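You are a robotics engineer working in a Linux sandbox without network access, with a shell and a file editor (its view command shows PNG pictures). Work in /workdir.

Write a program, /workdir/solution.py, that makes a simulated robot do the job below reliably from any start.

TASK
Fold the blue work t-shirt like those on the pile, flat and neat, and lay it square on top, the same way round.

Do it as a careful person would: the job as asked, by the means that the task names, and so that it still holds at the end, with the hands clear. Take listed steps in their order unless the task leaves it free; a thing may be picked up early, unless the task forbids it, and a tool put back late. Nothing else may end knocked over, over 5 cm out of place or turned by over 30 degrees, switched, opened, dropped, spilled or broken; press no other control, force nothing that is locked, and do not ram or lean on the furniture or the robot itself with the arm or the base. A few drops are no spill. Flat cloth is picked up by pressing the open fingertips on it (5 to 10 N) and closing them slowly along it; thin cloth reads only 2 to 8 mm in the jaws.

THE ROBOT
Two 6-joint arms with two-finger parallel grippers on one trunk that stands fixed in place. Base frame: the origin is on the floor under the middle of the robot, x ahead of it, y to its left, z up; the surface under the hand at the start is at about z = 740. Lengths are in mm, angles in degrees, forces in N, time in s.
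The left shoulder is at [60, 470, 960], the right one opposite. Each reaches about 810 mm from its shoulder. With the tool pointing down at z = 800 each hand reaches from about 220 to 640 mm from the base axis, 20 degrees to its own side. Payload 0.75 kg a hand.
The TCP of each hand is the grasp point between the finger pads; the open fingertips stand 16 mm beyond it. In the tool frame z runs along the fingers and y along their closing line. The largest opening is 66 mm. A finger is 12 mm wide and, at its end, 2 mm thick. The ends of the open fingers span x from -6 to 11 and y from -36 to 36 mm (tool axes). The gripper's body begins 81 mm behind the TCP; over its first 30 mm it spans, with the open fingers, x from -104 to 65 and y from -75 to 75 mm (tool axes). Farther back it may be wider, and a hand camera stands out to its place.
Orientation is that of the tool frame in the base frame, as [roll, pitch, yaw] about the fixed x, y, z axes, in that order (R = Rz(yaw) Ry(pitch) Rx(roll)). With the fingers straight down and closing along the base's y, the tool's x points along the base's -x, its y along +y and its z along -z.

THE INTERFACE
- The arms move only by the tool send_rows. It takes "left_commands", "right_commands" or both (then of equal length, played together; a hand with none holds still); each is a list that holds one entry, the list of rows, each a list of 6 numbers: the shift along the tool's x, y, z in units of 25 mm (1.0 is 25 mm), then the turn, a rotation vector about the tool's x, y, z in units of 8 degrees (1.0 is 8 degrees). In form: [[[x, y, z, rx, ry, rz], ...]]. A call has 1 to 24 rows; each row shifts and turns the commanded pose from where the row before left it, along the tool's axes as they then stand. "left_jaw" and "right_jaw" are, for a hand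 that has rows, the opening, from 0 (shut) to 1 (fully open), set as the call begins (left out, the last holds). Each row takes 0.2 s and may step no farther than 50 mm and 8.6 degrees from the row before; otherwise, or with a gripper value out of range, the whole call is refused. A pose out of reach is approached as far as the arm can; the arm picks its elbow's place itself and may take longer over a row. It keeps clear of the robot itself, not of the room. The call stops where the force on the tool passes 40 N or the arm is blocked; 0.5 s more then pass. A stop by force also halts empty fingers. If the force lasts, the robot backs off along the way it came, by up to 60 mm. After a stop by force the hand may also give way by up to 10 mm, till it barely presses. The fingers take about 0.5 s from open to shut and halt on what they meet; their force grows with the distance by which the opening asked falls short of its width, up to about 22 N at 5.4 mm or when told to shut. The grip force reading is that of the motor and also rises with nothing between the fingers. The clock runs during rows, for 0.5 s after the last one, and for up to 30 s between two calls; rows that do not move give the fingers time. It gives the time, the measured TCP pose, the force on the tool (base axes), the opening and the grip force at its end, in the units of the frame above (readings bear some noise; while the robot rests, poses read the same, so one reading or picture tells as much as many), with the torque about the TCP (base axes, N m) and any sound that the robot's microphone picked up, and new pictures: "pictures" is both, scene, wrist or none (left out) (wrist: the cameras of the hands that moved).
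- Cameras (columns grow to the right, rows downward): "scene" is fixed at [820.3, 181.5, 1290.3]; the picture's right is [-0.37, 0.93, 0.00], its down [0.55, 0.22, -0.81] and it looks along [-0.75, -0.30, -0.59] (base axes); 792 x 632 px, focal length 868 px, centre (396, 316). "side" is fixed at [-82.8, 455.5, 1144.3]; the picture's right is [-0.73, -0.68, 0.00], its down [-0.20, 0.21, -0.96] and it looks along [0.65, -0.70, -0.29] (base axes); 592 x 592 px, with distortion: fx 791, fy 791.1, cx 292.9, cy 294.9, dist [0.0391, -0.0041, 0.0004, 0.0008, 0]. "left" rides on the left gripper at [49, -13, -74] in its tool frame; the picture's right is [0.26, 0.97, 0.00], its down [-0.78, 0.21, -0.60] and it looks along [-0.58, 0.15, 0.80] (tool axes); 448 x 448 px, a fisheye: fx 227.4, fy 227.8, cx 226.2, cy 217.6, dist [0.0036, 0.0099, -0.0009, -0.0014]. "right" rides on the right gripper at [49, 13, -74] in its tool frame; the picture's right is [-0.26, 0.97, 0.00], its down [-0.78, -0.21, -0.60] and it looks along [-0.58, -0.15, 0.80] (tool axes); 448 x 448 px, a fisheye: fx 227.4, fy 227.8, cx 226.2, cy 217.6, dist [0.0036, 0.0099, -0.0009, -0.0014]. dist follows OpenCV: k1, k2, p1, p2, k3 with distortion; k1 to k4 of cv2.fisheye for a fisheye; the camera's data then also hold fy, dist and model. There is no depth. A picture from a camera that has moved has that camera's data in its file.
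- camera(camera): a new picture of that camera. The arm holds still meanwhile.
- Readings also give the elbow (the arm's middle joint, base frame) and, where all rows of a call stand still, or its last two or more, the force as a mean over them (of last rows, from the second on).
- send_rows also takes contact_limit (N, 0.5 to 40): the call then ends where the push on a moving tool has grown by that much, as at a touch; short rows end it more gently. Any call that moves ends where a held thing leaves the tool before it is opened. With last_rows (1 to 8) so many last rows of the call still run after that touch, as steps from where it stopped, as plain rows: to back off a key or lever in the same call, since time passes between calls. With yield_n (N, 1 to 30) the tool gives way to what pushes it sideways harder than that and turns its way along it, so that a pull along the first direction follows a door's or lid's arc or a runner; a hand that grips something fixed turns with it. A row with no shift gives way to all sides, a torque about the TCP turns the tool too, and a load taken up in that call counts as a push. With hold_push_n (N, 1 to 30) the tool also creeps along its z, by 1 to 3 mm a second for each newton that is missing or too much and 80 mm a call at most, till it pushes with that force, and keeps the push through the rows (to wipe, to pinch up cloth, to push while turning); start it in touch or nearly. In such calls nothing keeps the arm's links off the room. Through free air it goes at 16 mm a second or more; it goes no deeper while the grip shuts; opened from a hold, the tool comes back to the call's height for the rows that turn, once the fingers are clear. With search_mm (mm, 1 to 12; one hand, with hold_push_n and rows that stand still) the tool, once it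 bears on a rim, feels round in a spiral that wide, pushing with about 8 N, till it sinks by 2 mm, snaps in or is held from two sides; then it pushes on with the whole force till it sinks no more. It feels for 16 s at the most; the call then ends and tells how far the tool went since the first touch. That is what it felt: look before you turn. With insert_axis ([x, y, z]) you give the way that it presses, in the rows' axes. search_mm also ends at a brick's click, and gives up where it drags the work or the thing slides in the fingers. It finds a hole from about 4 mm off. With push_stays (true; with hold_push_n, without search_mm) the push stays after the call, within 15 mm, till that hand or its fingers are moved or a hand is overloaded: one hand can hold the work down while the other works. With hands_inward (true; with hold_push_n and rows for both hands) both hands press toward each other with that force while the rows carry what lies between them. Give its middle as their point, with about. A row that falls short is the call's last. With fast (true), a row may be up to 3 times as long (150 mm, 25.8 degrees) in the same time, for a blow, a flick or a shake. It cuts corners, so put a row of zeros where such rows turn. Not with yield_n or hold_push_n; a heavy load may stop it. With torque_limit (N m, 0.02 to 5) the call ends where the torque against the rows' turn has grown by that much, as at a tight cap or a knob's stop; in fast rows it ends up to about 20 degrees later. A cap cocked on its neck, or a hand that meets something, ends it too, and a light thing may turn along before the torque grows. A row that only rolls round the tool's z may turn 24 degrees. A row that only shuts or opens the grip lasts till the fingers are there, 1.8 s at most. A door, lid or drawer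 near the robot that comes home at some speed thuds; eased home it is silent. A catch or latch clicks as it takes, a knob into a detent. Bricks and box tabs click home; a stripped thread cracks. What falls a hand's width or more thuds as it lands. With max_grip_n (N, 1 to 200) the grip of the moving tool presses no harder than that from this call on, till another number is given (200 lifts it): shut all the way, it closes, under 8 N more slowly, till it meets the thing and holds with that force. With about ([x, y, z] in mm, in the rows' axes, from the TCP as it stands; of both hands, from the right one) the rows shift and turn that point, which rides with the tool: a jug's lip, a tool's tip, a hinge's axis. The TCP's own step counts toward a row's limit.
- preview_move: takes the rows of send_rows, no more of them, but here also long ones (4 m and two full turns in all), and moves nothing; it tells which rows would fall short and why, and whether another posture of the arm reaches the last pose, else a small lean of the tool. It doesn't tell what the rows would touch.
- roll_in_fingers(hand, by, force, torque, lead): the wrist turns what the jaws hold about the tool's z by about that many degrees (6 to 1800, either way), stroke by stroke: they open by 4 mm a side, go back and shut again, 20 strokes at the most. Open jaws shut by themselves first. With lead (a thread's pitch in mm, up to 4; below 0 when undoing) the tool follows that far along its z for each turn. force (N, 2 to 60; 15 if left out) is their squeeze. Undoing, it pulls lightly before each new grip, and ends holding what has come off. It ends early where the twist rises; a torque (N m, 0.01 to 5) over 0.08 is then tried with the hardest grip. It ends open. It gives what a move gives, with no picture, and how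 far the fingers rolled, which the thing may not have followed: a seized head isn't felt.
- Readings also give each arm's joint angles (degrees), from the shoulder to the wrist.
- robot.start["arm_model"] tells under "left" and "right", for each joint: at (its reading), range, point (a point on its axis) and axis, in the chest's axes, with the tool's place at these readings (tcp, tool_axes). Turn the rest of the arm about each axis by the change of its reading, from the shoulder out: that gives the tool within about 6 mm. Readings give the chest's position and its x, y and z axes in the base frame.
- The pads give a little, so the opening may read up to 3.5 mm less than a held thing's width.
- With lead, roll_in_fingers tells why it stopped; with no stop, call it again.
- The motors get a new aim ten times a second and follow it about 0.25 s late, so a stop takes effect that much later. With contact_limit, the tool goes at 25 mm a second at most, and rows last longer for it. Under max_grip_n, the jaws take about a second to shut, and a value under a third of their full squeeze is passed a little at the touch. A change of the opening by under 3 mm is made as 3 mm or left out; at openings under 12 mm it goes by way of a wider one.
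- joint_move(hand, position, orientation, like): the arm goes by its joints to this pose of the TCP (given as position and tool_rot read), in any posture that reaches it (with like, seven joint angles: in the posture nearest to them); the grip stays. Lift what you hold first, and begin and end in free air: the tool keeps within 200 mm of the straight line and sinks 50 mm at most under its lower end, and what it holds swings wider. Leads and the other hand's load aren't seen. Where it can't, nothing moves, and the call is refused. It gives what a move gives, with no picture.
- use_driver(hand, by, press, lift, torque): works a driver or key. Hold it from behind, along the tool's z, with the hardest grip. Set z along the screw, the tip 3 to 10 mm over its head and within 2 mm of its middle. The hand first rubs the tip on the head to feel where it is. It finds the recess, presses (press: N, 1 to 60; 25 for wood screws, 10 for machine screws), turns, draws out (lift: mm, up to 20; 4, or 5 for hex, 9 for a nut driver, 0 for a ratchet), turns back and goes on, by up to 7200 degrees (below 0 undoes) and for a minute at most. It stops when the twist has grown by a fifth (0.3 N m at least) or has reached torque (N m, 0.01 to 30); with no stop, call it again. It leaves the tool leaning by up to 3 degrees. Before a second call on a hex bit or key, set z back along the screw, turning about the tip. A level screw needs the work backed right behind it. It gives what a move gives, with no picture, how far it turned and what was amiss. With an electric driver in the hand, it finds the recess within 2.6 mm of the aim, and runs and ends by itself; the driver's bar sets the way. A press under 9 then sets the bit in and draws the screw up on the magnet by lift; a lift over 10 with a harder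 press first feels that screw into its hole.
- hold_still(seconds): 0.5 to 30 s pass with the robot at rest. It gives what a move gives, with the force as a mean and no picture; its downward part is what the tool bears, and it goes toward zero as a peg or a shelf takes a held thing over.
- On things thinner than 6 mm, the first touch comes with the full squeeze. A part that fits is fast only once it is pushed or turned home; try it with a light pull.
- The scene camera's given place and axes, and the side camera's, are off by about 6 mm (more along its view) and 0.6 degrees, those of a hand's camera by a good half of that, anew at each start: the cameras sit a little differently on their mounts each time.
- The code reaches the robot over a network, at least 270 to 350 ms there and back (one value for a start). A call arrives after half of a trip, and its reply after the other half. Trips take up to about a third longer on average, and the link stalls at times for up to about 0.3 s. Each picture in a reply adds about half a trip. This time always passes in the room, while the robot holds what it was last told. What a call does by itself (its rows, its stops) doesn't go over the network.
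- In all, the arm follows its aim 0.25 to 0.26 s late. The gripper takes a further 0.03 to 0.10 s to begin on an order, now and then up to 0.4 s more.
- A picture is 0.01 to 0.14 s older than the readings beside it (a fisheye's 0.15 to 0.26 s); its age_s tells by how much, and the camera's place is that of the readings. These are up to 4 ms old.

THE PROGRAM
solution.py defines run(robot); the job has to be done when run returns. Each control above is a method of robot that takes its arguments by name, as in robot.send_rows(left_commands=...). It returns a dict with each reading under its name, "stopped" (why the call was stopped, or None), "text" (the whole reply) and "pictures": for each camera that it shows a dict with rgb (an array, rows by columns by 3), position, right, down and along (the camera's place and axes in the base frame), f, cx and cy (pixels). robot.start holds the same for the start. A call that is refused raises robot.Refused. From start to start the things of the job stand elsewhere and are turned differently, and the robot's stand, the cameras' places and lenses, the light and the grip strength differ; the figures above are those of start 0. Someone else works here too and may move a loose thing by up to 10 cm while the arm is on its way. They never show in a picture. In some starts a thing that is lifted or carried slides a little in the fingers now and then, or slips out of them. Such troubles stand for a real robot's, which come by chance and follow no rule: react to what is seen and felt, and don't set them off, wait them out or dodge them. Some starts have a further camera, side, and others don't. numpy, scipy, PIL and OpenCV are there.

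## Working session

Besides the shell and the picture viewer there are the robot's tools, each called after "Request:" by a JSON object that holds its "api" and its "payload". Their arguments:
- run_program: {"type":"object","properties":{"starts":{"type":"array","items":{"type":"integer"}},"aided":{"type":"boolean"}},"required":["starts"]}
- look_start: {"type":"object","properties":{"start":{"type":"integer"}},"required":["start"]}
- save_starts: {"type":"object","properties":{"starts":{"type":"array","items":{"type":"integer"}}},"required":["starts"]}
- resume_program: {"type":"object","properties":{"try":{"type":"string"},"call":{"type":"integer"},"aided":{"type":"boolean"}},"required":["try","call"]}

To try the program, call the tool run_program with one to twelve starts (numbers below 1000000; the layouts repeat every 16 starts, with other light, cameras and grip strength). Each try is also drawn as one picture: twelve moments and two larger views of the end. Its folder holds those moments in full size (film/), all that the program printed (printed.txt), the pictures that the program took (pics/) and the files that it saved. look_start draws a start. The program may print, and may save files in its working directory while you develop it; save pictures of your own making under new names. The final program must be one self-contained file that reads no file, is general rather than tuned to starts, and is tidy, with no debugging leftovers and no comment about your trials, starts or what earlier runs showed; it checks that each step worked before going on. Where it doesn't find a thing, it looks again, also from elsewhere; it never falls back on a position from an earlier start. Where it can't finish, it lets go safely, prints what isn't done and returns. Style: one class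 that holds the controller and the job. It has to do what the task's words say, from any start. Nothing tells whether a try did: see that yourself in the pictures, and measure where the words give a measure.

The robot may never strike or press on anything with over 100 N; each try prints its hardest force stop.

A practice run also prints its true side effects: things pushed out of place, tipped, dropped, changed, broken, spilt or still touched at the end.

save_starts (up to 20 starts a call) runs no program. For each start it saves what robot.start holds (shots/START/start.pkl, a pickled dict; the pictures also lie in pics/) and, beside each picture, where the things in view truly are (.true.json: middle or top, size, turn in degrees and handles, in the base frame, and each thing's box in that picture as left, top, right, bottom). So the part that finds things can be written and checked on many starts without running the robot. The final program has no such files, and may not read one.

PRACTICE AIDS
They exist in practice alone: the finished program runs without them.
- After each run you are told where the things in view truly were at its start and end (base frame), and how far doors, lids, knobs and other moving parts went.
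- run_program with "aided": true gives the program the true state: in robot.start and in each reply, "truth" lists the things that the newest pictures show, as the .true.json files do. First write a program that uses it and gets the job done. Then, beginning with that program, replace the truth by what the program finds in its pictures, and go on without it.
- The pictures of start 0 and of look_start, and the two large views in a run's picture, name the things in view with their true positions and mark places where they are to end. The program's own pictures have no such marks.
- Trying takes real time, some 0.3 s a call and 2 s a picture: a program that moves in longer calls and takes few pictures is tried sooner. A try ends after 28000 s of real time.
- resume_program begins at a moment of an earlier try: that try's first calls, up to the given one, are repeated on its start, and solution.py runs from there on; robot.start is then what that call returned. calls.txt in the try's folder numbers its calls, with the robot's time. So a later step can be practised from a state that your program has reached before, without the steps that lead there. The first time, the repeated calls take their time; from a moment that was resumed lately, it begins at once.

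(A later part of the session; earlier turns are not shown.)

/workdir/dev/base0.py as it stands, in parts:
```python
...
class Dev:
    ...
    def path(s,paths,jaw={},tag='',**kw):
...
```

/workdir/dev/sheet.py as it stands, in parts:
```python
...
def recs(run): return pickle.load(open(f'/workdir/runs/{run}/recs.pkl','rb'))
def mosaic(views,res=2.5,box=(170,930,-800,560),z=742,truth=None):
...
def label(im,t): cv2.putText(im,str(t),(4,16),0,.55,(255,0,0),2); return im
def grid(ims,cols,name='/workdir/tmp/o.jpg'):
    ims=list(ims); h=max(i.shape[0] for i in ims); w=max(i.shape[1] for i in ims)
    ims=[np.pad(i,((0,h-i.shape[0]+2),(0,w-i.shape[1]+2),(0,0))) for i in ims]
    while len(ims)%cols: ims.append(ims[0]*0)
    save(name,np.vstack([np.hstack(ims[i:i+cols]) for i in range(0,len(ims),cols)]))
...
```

View /workdir/runs/012_start4/film.png

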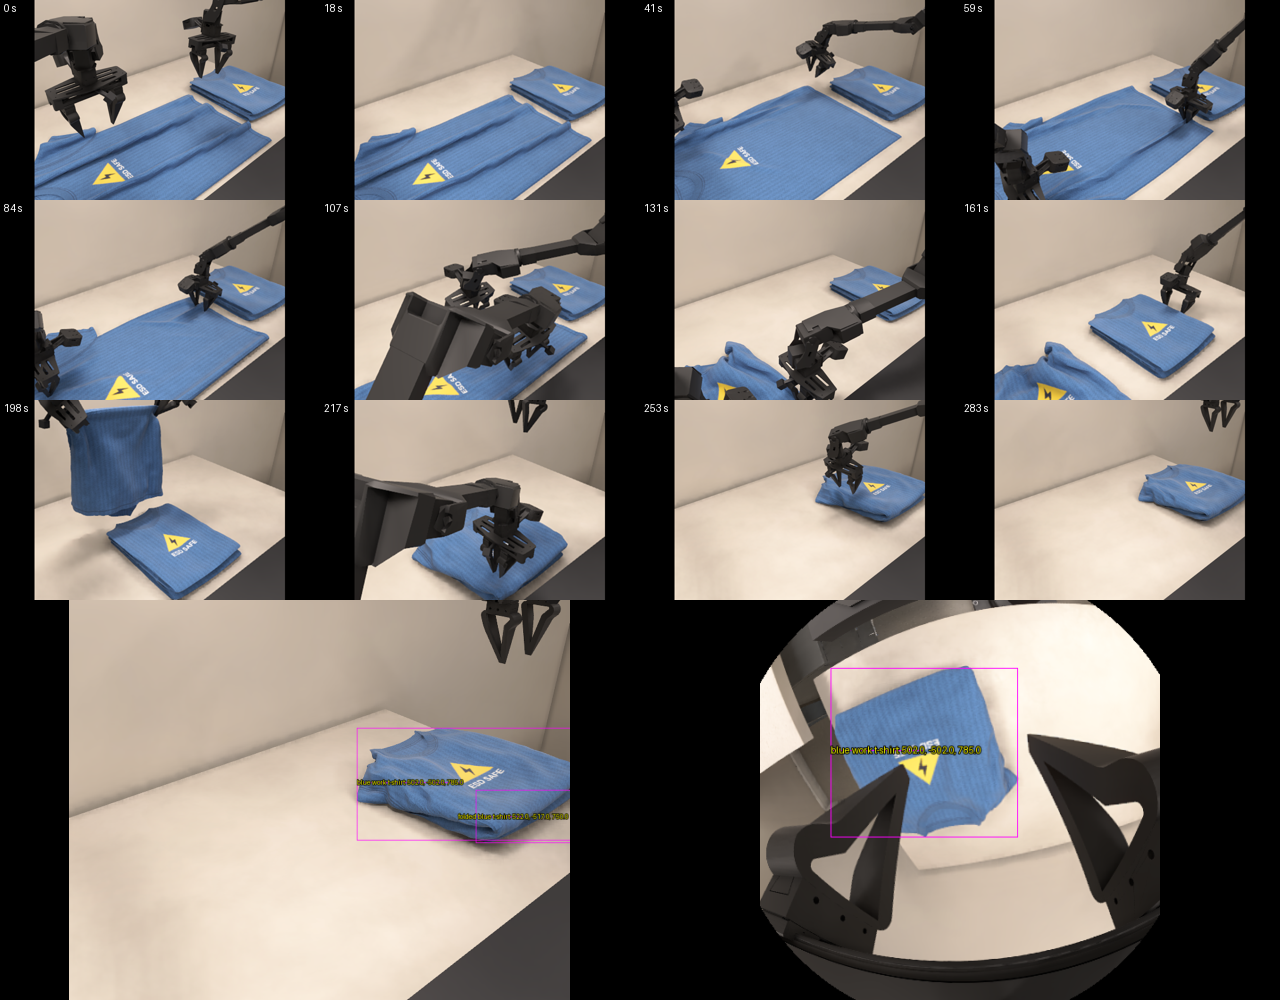

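```bash
cd /workdir; for s in 4 8 13 12 5 7; do echo == $s; grep -a "^V \|NOTE\|FOUND\|TEXT" runs/012_start$s/log.txt | sed -n '1p;8,$p' | sed 's/np.float64//g; s/\([0-9]\.[0-9]\)[0-9]*/\1/g' | cut -c1-200; done
```

```text
== 4
V {'taut': 12, 'short': 20, 'end': 16, 'away': -0.3, 'open': 0.3, 'near': 9, 'drag': 8, 'fold': 12, 'touch': 6, 'plean': 18, 'pstep': 16, 'inset': 22, 'opening': 1.0, 'edge': 15}
NOTE lean {'lean': (0, 0)}
FOUND fold_far_side:shirt mark=[385.6 125.8] top=751.4 ang=91.2 low=-475 high=205 sides=[-138.2  137.9] L=681 W=276 mid=[388.2  -9.2] cpu=0.5
NOTE lean {'lean': (14, 18)}
NOTE hung {'far': (307.8)}
NOTE laid {}
FOUND fold_across:folded shirt mark=[416.2 204.3] top=756.0 ang=10.2 low=-183 high=183 sides=[-169.8  138.6] L=366 W=308 mid=[413.2 219.6] cpu=0.3
FOUND finish:pile mark=[ 494.4 -535.2] top=772.0 ang=-0.8 low=-155 high=203 sides=[-139.4  137.7] L=358 W=277 mid=[ 518.9 -534.6] cpu=0.3
NOTE pushed {'hand': 'right', 'last': (28, 29), 'slip': (9.0), 'bow': (6.0), 'expect': array([421.1, -92.4]), 'facing': (90.0)}
FOUND finish/slide_pile:pile mark=[420.5 -91.9] top=771.8 ang=1.0 low=-154 high=203 sides=[-140.3  136.4] L=357 W=277 mid=[445.  -89.6] cpu=0.2
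FOUND finish:folded shirt mark=[416.3 204.2] top=755.9 ang=5.8 low=-181 high=181 sides=[-164.2  139.6] L=362 W=304 mid=[415.1 216.4] cpu=0.3
NOTE lean {'lean': (20, 20)}
   TEXT right hand out of reach, approached as far as the arm can: row 3 (row 3: the arm would meet the robot's body; short by 4.0 mm and 0.0 degrees)
   TEXT right hand out of reach, approached as far as the arm can: row 1 (row 1: the arm would meet the robot's body; short by 5.0 mm and 0.0 degrees)
   TEXT right hand out of reach, approached as far as the arm can: row 1 (row 1: the arm would meet the robot's body; short by 5.0 mm and 0.0 degrees)
   TEXT right hand out of reach, approached as far as the arm can: row 1 (row 1: the arm would meet the robot's body; short by 5.0 mm and 0.0 degrees)
NOTE hung {'far': (332.8)}
NOTE laid {}
FOUND finish/stack:stacked shirt mark=[414.9 -80.3] top=787.6 ang=-1.8 low=-169 high=214 sides=[-168.7  168.8] L=383 W=338 mid=[437.6 -81.1] cpu=0.3
NOTE pushed {'hand': 'left', 'last': (10, 29), 'slip': (9.0), 'bow': (4.9), 'expect': array([ 463.8, -240.1]), 'facing': (-88.0)}
FOUND finish/slide_pile:pile mark=[ 435.8 -205.2] top=787.5 ang=3.4 low=-172 high=207 sides=[-161.5  171.1] L=379 W=333 mid=[ 453.3 -209. ] cpu=0.3
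NOTE pushed {'hand': 'right', 'last': (21, 22), 'slip': (9.0), 'bow': (2.3), 'expect': array([ 511.5, -526.1]), 'facing': (-93.6)}
FOUND finish/slide_pile:pile mark=[ 510.6 -492.6] top=787.4 ang=3.2 low=-173 high=205 sides=[-161.1  171.1] L=378 W=332 mid=[ 526.9 -496.7] cpu=0.3
NOTE pushed {'hand': 'right', 'last': (2, 3), 'slip': (-9.0), 'bow': (-0.9), 'expect': array([ 523.3, -525.5]), 'facing': (-88.7)}
FOUND finish/slide_pile:pile mark=[ 510.4 -502.3] top=787.3 ang=1.2 low=-173 high=206 sides=[-162.1  171.4] L=379 W=334 mid=[ 527.1 -506.6] cpu=0.3
== 8
V {'taut': 12, 'short': 20, 'end': 16, 'away': -0.3, 'open': 0.3, 'near': 9, 'drag': 8, 'fold': 12, 'touch': 6, 'plean': 18, 'pstep': 16, 'inset': 12, 'opening': 0.6, 'edge': 15}
NOTE lean {'lean': (0, 0)}
FOUND fold_far_side:shirt mark=[385.4 165.5] top=748.5 ang=89.8 low=-477 high=209 sides=[-140.6  141.6] L=685 W=282 mid=[385.5  31.5] cpu=0.6
NOTE lean {'lean': (14, 18)}
NOTE hung {'far': (299.2)}
NOTE laid {}
FOUND fold_across:folded shirt mark=[407.1 208.7] top=756.0 ang=-0.6 low=-168 high=182 sides=[-162.4  160.4] L=350 W=323 mid=[413.9 209.7] cpu=0.3
FOUND finish:pile mark=[ 431.2 -491.5] top=769.9 ang=-0.8 low=-154 high=204 sides=[-139.1  138.2] L=358 W=277 mid=[ 456.4 -491.5] cpu=0.3
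NOTE pushed {'hand': 'right', 'last': (25, 26), 'slip': (5.6), 'bow': (0.0), 'expect': array([ 421. , -102.7]), 'facing': (90.0)}
FOUND finish/slide_pile:pile mark=[ 413.8 -102.3] top=770.1 ang=-2.2 low=-154 high=203 sides=[-142.8  140.5] L=358 W=283 mid=[ 438.3 -102.1] cpu=0.3
FOUND finish:folded shirt mark=[407.2 209.9] top=756.2 ang=-3.0 low=-168 high=181 sides=[-160.8  160.3] L=348 W=321 mid=[413.9 209.9] cpu=0.3
NOTE lean {'lean': (20, 20)}
NOTE hung {'far': (334.2)}
NOTE laid {}
FOUND finish/stack:stacked shirt mark=[419.  -97.1] top=786.8 ang=-2.0 low=-172 high=213 sides=[-171.   170.3] L=385 W=341 mid=[439.4 -97.4] cpu=0.3
NOTE pushed {'hand': 'left', 'last': (9, 26), 'slip': (3.9), 'bow': (0.0), 'expect': array([ 444.8, -237.6]), 'facing': (-91.4)}
FOUND finish/slide_pile:pile mark=[ 430.7 -206.9] top=787.0 ang=3.2 low=-173 high=211 sides=[-163.3  169.4] L=385 W=333 mid=[ 449.9 -208.9] cpu=0.3
NOTE pushed {'hand': 'right', 'last': (18, 19), 'slip': (0.2), 'bow': (0.0), 'expect': array([ 457.5, -486.8]), 'facing': (-90.6)}
FOUND finish/slide_pile:pile mark=[ 439.4 -459.5] top=787.1 ang=-2.8 low=-173 high=211 sides=[-163.3  169.4] L=384 W=333 mid=[ 458.3 -463.4] cpu=0.4
NOTE pushed {'hand': 'right', 'last': (2, 3), 'slip': (0.0), 'bow': (0.0), 'expect': array([ 457.5, -486.8]), 'facing': (-91.1)}
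FOUND finish/slide_pile:pile mark=[ 438.7 -460.3] top=787.2 ang=-2.4 low=-173 high=211 sides=[-162.8  169.2] L=384 W=332 mid=[ 457.6 -464.3] cpu=0.4
NOTE pushed {'hand': 'right', 'last': (2, 3), 'slip': (1.1), 'bow': (0.0), 'expect': array([ 457.5, -486.8]), 'facing': (-90.8)}
FOUND finish/slide_pile:pile mark=[ 438.5 -460.7] top=787.3 ang=-2.8 low=-173 high=210 sides=[-164.5  168.8] L=383 W=333 mid=[ 457.  -463.7] cpu=0.3
== 13
V {'taut': 18, 'short': 20, 'end': 16, 'away': -0.3, 'open': 0.3, 'near': 9, 'drag': 8, 'fold': 12, 'touch': 6, 'plean': 18, 'pstep': 16, 'inset': 36, 'opening': 1.0, 'edge': 15}
NOTE lean {'lean': (0, 0)}
FOUND fold_far_side:shirt mark=[380.5 212.6] top=749.7 ang=92.0 low=-474 high=204 sides=[-133.7  146.5] L=679 W=280 mid=[391.6  78. ] cpu=0.5
NOTE lean {'lean': (18, 24)}
   TEXT right hand out of reach, approached as far as the arm can: row 1 (row 1: the arm would meet the other arm; short by 4.0 mm and 0.0 degrees)
NOTE hung {'far': (300.6)}
NOTE laid {}
FOUND fold_across:folded shirt mark=[401.7 204.6] top=755.8 ang=-6.8 low=-183 high=184 sides=[-193.1  155.1] L=367 W=348 mid=[404.7 223.5] cpu=0.3
FOUND finish:pile mark=[ 415.8 -436.1] top=770.0 ang=1.8 low=-155 high=204 sides=[-140.1  139.4] L=358 W=279 mid=[ 440.2 -435. ] cpu=0.3
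NOTE pushed {'hand': 'right', 'last': (22, 23), 'slip': (2.2), 'bow': (0.0), 'expect': array([421.1, -91. ]), 'facing': (90.0)}
FOUND finish/slide_pile:pile mark=[400.9 -91.4] top=770.1 ang=-1.0 low=-154 high=205 sides=[-132.4  136.5] L=359 W=269 mid=[426.3 -93.9] cpu=0.3
FOUND finish:folded shirt mark=[401.  205.4] top=755.5 ang=-2.8 low=-179 high=190 sides=[-188.  154.] L=370 W=342 mid=[407.3 222.1] cpu=0.2
NOTE lean {'lean': (20, 20)}
NOTE hung {'far': (330.6)}
NOTE laid {}
FOUND finish/stack:stacked shirt mark=[381.8 -95. ] top=786.5 ang=-3.6 low=-163 high=213 sides=[-176.9  172.3] L=376 W=349 mid=[407.  -94.3] cpu=0.3
NOTE pushed {'hand': 'left', 'last': (11, 23), 'slip': (4.5), 'bow': (0.0), 'expect': array([ 411.8, -264.9]), 'facing': (-92.1)}
FOUND finish/slide_pile:pile mark=[ 396.1 -235.7] top=786.7 ang=-1.6 low=-167 high=215 sides=[-170.8  171.2] L=382 W=342 mid=[ 419.8 -236.6] cpu=0.3
NOTE pushed {'hand': 'right', 'last': (13, 14), 'slip': (1.4), 'bow': (0.0), 'expect': array([ 420.8, -435.4]), 'facing': (-90.8)}
FOUND finish/slide_pile:pile mark=[ 378.9 -419.7] top=786.8 ang=-6.0 low=-165 high=215 sides=[-168.7  170.6] L=380 W=339 mid=[ 403.5 -423.3] cpu=0.3
== 12
V {'taut': 12, 'short': 20, 'end': 16, 'away': -0.3, 'open': 0.3, 'near': 9, 'drag': 8, 'fold': 12, 'touch': 6, 'plean': 18, 'pstep': 16, 'inset': 17, 'opening': 0.8, 'edge': 15}
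NOTE lean {'lean': (0, 0)}
FOUND fold_far_side:shirt mark=[381.9 169.4] top=750.8 ang=91.4 low=-483 high=207 sides=[-137.8  137. ] L=690 W=275 mid=[384.9  31.7] cpu=0.5
NOTE lean {'lean': (14, 18)}
NOTE hung {'far': (300.0)}
NOTE laid {}
FOUND fold_across:folded shirt mark=[396.4 209.2] top=756.1 ang=10.2 low=-171 high=186 sides=[-158.6  158.9] L=357 W=318 mid=[404.  210.5] cpu=0.3
FOUND finish:pile mark=[ 528.  -498.3] top=771.8 ang=2.4 low=-156 high=202 sides=[-140.7  138.8] L=358 W=279 mid=[ 550.7 -496.4] cpu=0.3
NOTE pushed {'hand': 'right', 'last': (25, 26), 'slip': (9.0), 'bow': (12.7), 'expect': array([ 421.1, -104. ]), 'facing': (90.0)}
FOUND finish/slide_pile:pile mark=[ 426.8 -105.4] top=771.6 ang=-1.0 low=-155 high=204 sides=[-145.7  137. ] L=359 W=283 mid=[ 451.4 -101.5] cpu=0.3
FOUND finish:folded shirt mark=[396.6 209. ] top=756.3 ang=10.0 low=-172 high=186 sides=[-158.6  158. ] L=357 W=317 mid=[403.4 210.5] cpu=0.2
== 5
V {'taut': 18, 'short': 20, 'end': 16, 'away': -0.3, 'open': 0.3, 'near': 9, 'drag': 8, 'fold': 12, 'touch': 6, 'plean': 18, 'pstep': 16, 'inset': 25, 'opening': 0.8, 'edge': 15}
NOTE lean {'lean': (0, 0)}
FOUND fold_far_side:shirt mark=[386.2  23.7] top=753.4 ang=90.0 low=-475 high=206 sides=[-137.4  137.6] L=681 W=275 mid=[ 386.2 -110.7] cpu=0.5
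NOTE lean {'lean': (14, 18)}
NOTE hung {'far': (297.8)}
NOTE laid {}
FOUND fold_across:folded shirt mark=[411.  207.7] top=756.2 ang=-1.2 low=-170 high=187 sides=[-257.5  164.2] L=357 W=422 mid=[420.4 254.1] cpu=0.3
FOUND finish:pile mark=[ 482.5 -623.2] top=770.4 ang=-1.0 low=-155 high=203 sides=[-139.9  138.7] L=358 W=279 mid=[ 506.6 -623.1] cpu=0.3
NOTE pushed {'hand': 'right', 'last': (36, 37), 'slip': (9.0), 'bow': (0.1), 'expect': array([421.2, -59.5]), 'facing': (90.0)}
FOUND finish/slide_pile:pile mark=[429.2 -64.7] top=770.5 ang=-1.6 low=-154 high=202 sides=[-99.8 143.6] L=357 W=243 mid=[452.6 -87.3] cpu=0.3
NOTE pushed {'hand': 'right', 'last': (2, 3), 'slip': (9.0), 'bow': (0.8), 'expect': array([448.5, -60.2]), 'facing': (90.0)}
FOUND finish/slide_pile:pile mark=[429.3 -48.1] top=770.5 ang=-1.6 low=-154 high=202 sides=[-83.2 145.2] L=356 W=228 mid=[452.7 -79.8] cpu=0.3
FOUND finish:folded shirt mark=[407.7 221.5] top=756.2 ang=-1.0 low=-172 high=212 sides=[-256.   177.8] L=384 W=434 mid=[428.6 260.2] cpu=0.3
NOTE lean {'lean': (20, 20)}
   TEXT stops so far: 1, the hardest at 43 N | stopped in row 1 (left hand): the force on the tool passed its limit at 43 N (the readings are from after the stop); the commanded pose is now the measur
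   TEXT stops so far: 1, the hardest at 43 N
   TEXT stops so far: 1, the hardest at 43 N
   TEXT stops so far: 1, the hardest at 43 N
   TEXT stops so far: 2, the hardest at 43 N | stopped in row 1 (left hand): the force on the tool passed its limit at 40 N (the readings are from after the stop); the commanded pose is now the measur
   TEXT stops so far: 2, the hardest at 43 N
   TEXT stops so far: 2, the hardest at 43 N
   TEXT stops so far: 2, the hardest at 43 N
   TEXT stops so far: 2, the hardest at 43 N
   TEXT stops so far: 3, the hardest at 56 N | stopped in row 1 (left hand): the force on the tool passed its limit at 56 N (the readings are from after the stop); the commanded pose is now the measur
   TEXT stops so far: 3, the hardest at 56 N
== 7
V {'taut': 12, 'short': 20, 'end': 16, 'away': -0.3, 'open': 0.3, 'near': 9, 'drag': 8, 'fold': 12, 'touch': 6, 'plean': 18, 'pstep': 16, 'inset': 14, 'opening': 0.5, 'edge': 15}
NOTE lean {'lean': (0, 0)}
FOUND fold_far_side:shirt mark=[384.7  75.7] top=752.9 ang=90.4 low=-480 high=206 sides=[-136.1  138.9] L=686 W=275 mid=[387.1 -61.4] cpu=0.6
NOTE lean {'lean': (14, 18)}
NOTE hung {'far': (306.8)}
NOTE laid {}
FOUND fold_across:folded shirt mark=[395.  215.7] top=756.1 ang=11.8 low=-169 high=195 sides=[-163.8  150.6] L=364 W=314 mid=[406.7 224.9] cpu=0.3
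FOUND finish:pile mark=[ 443.  -577.4] top=772.6 ang=0.2 low=-154 high=202 sides=[-140.8  138.8] L=356 W=280 mid=[ 466.7 -576.4] cpu=0.3
NOTE pushed {'hand': 'right', 'last': (31, 32), 'slip': (5.3), 'bow': (0.0), 'expect': array([420. , -89.8]), 'facing': (90.0)}
FOUND finish/slide_pile:pile mark=[414.1 -87.2] top=772.3 ang=-2.4 low=-155 high=203 sides=[-145.4  137.9] L=358 W=283 mid=[438.4 -84.4] cpu=0.3
FOUND finish:folded shirt mark=[394.9 215.5] top=756.2 ang=-1.8 low=-166 high=188 sides=[-164.2  148.1] L=354 W=312 mid=[406.3 223.2] cpu=0.3
```

```bash
cd /workdir; cat > dev/show.py <<'E'
import sys; sys.path.insert(0,'/workdir/dev')
from sheet import *
def around(V,T,half=(230,230),res=1.4,z=None):
    p=T['piece']; m=p['middle']; z=z or (p['top']+max(742,p['top']-16))/2
    return mosaic([v for v in V if v[0] in('left','right')],res=res,box=(m[0]-half[0],m[0]+half[0],m[1]-half[1],m[1]+half[1]),z=z)
def pieces(runs,tags,cols,**k):
    out=[]
    for tag in tags:
        for r in runs:
            R=[x for x in recs(r) if x[0]==tag]
            if R: out.append(label(around(*R[-1][1:],**k),r[4:]+' '+tag.split(':')[0]))
    grid(out,cols)
def snaps(runs,tags,cols,cam='scene',scale=.55):
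    out=[]
    for r in runs:
        for t,V,T in recs(r):
            if t.startswith('snap') and any(x in t for x in tags) and V[0][0]==cam: out.append(label(cv2.resize(V[0][1]['rgb'],None,fx=scale,fy=scale,interpolation=cv2.INTER_AREA),r[4:]+t[4:]))
    grid(out,cols)
E
python3 - <<'E'
import sys; sys.path.insert(0,'/workdir/dev')
from show import *
runs=[f'012_start{s}' for s in (4,8,13,12,5,7)]
pieces(runs,['fold_far_side:shirt'],2,half=(190,390),res=1.25); os.rename('tmp/o.jpg','tmp/a.jpg')
pieces(runs,['fold_across:folded shirt','finish/stack:stacked shirt'],3,res=1.15)
E
```

```text
(no output)
```

View /workdir/tmp/a.jpg

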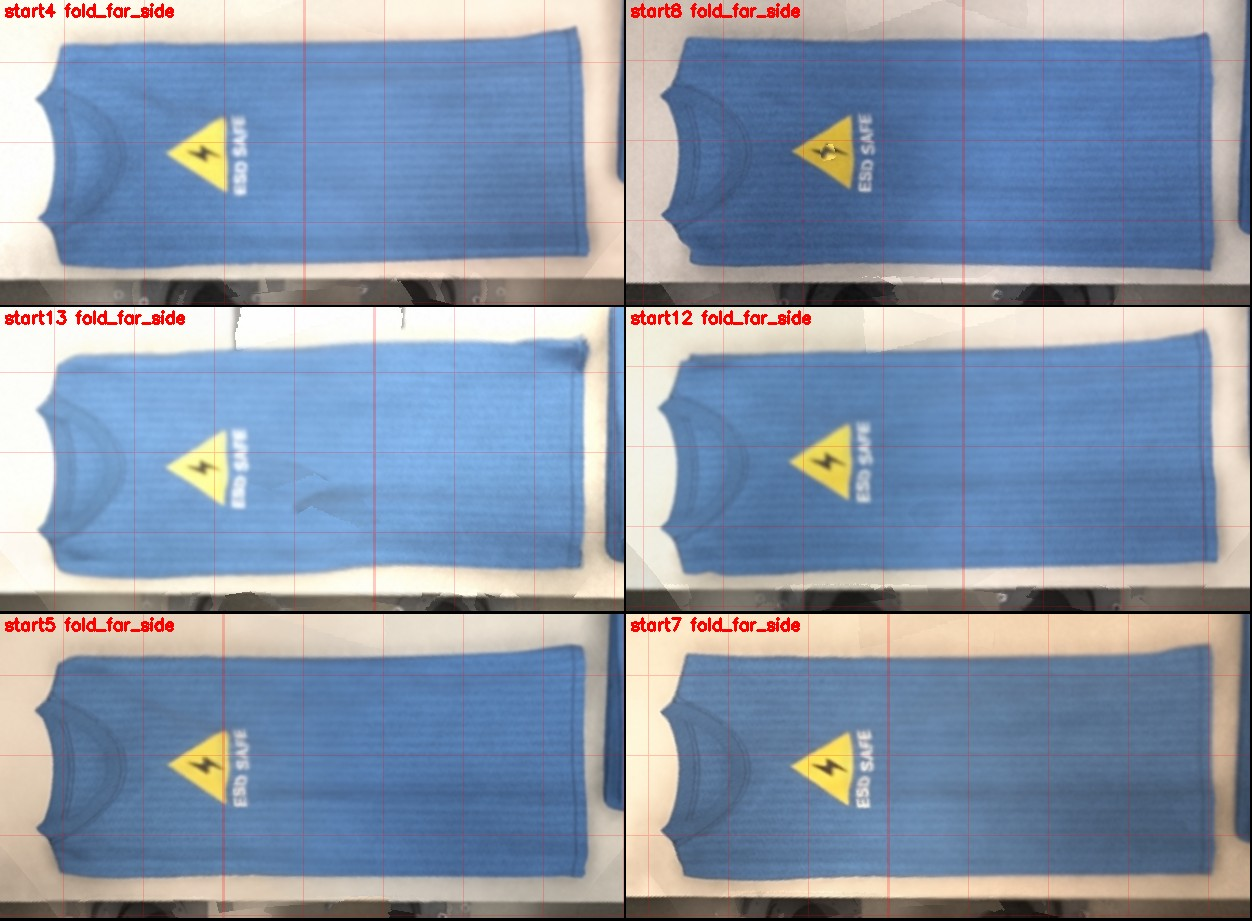

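View /workdir/tmp/o.jpg

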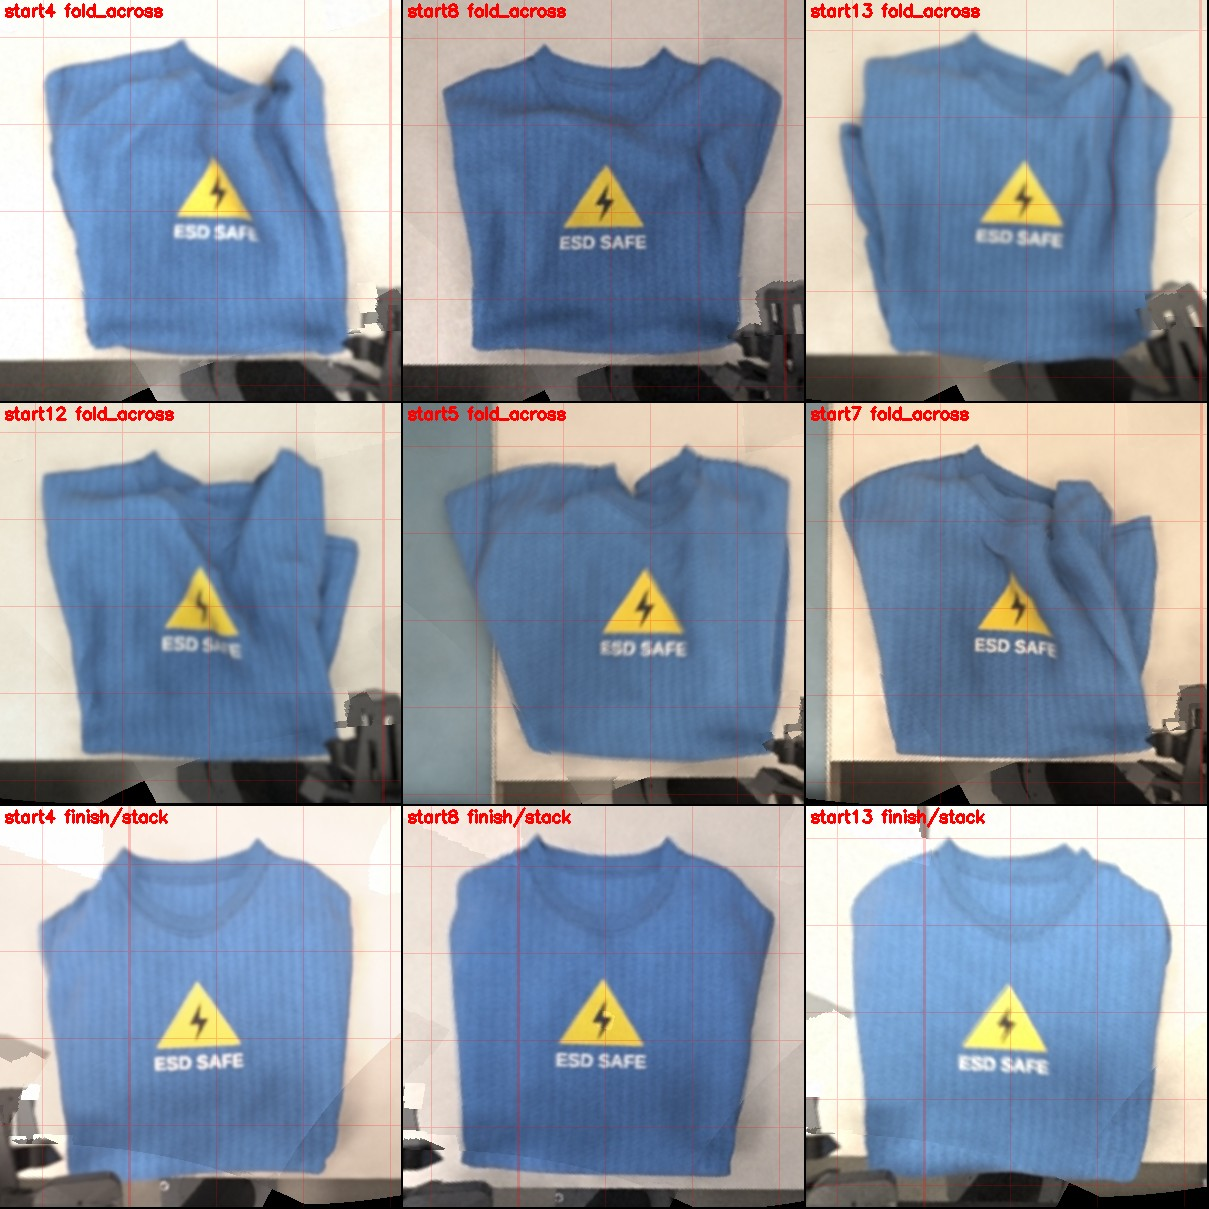

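```bash
cd /workdir; python3 - <<'E'
import sys; sys.path.insert(0,'/workdir/dev')
from show import *
runs=[f'012_start{s}' for s in (4,8,13,12,5,7)]
snaps(runs,['hung'],4,scale=.45); os.rename('tmp/o.jpg','tmp/a.jpg')
snaps(runs,['hung','laid'],4,cam='side',scale=.6)
E
ls runs/009_start10 runs/009_start5; sed -n 1,200p dev/e6.py | cut -c1-240 | tail -50
```

```text
runs/009_start10:
calls.txt
film
film.png
log.txt
pics
printed.txt
recs.pkl
solution.py

runs/009_start5:
calls.txt
film
film.png
log.txt
pics
printed.txt
recs.pkl
solution.py
def run(robot):
    d=Dev(robot); d.V=dict(BASE); d.snaps=False
    shirt=d.survey(); home=d.pile
    oy=shirt.middle[1]
    # arms' clearance for the cross fold
    for yf in (oy-45,):
        P={"left":(275,yf),"right":(507,yf)}
        for lean in (10,):
            poses={h:d.pinch_pose(h,P[h],90,CLOTH+40,lean) for h in HANDS}
            d.say('try',yf,lean,d.move({h:(p+UP*80,R) for h,(p,R) in poses.items()},poses), d.move(d.shifted(['right'],np.array([-20,0,0]))))
    d.move({h:d.rest_pose(h) for h in HANDS})
    bench=np.array([max(FRONT-20+home.length/2,home.middle[0]-90),home.middle[1]+260])
    e=d.push_pile(home,bench,0); d.say('wanted',bench,e)
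    pile=d.find_folded('pile',e,home.top)
    pile.width=home.width; pile.middle=d.spot(pile,(home.low+home.high)/2,home.sides.mean())
    e=d.push_pile(pile,home.middle,home.angle); d.say('wanted',home.middle,e)
    pile=d.find_folded('pile',e,home.top)
```

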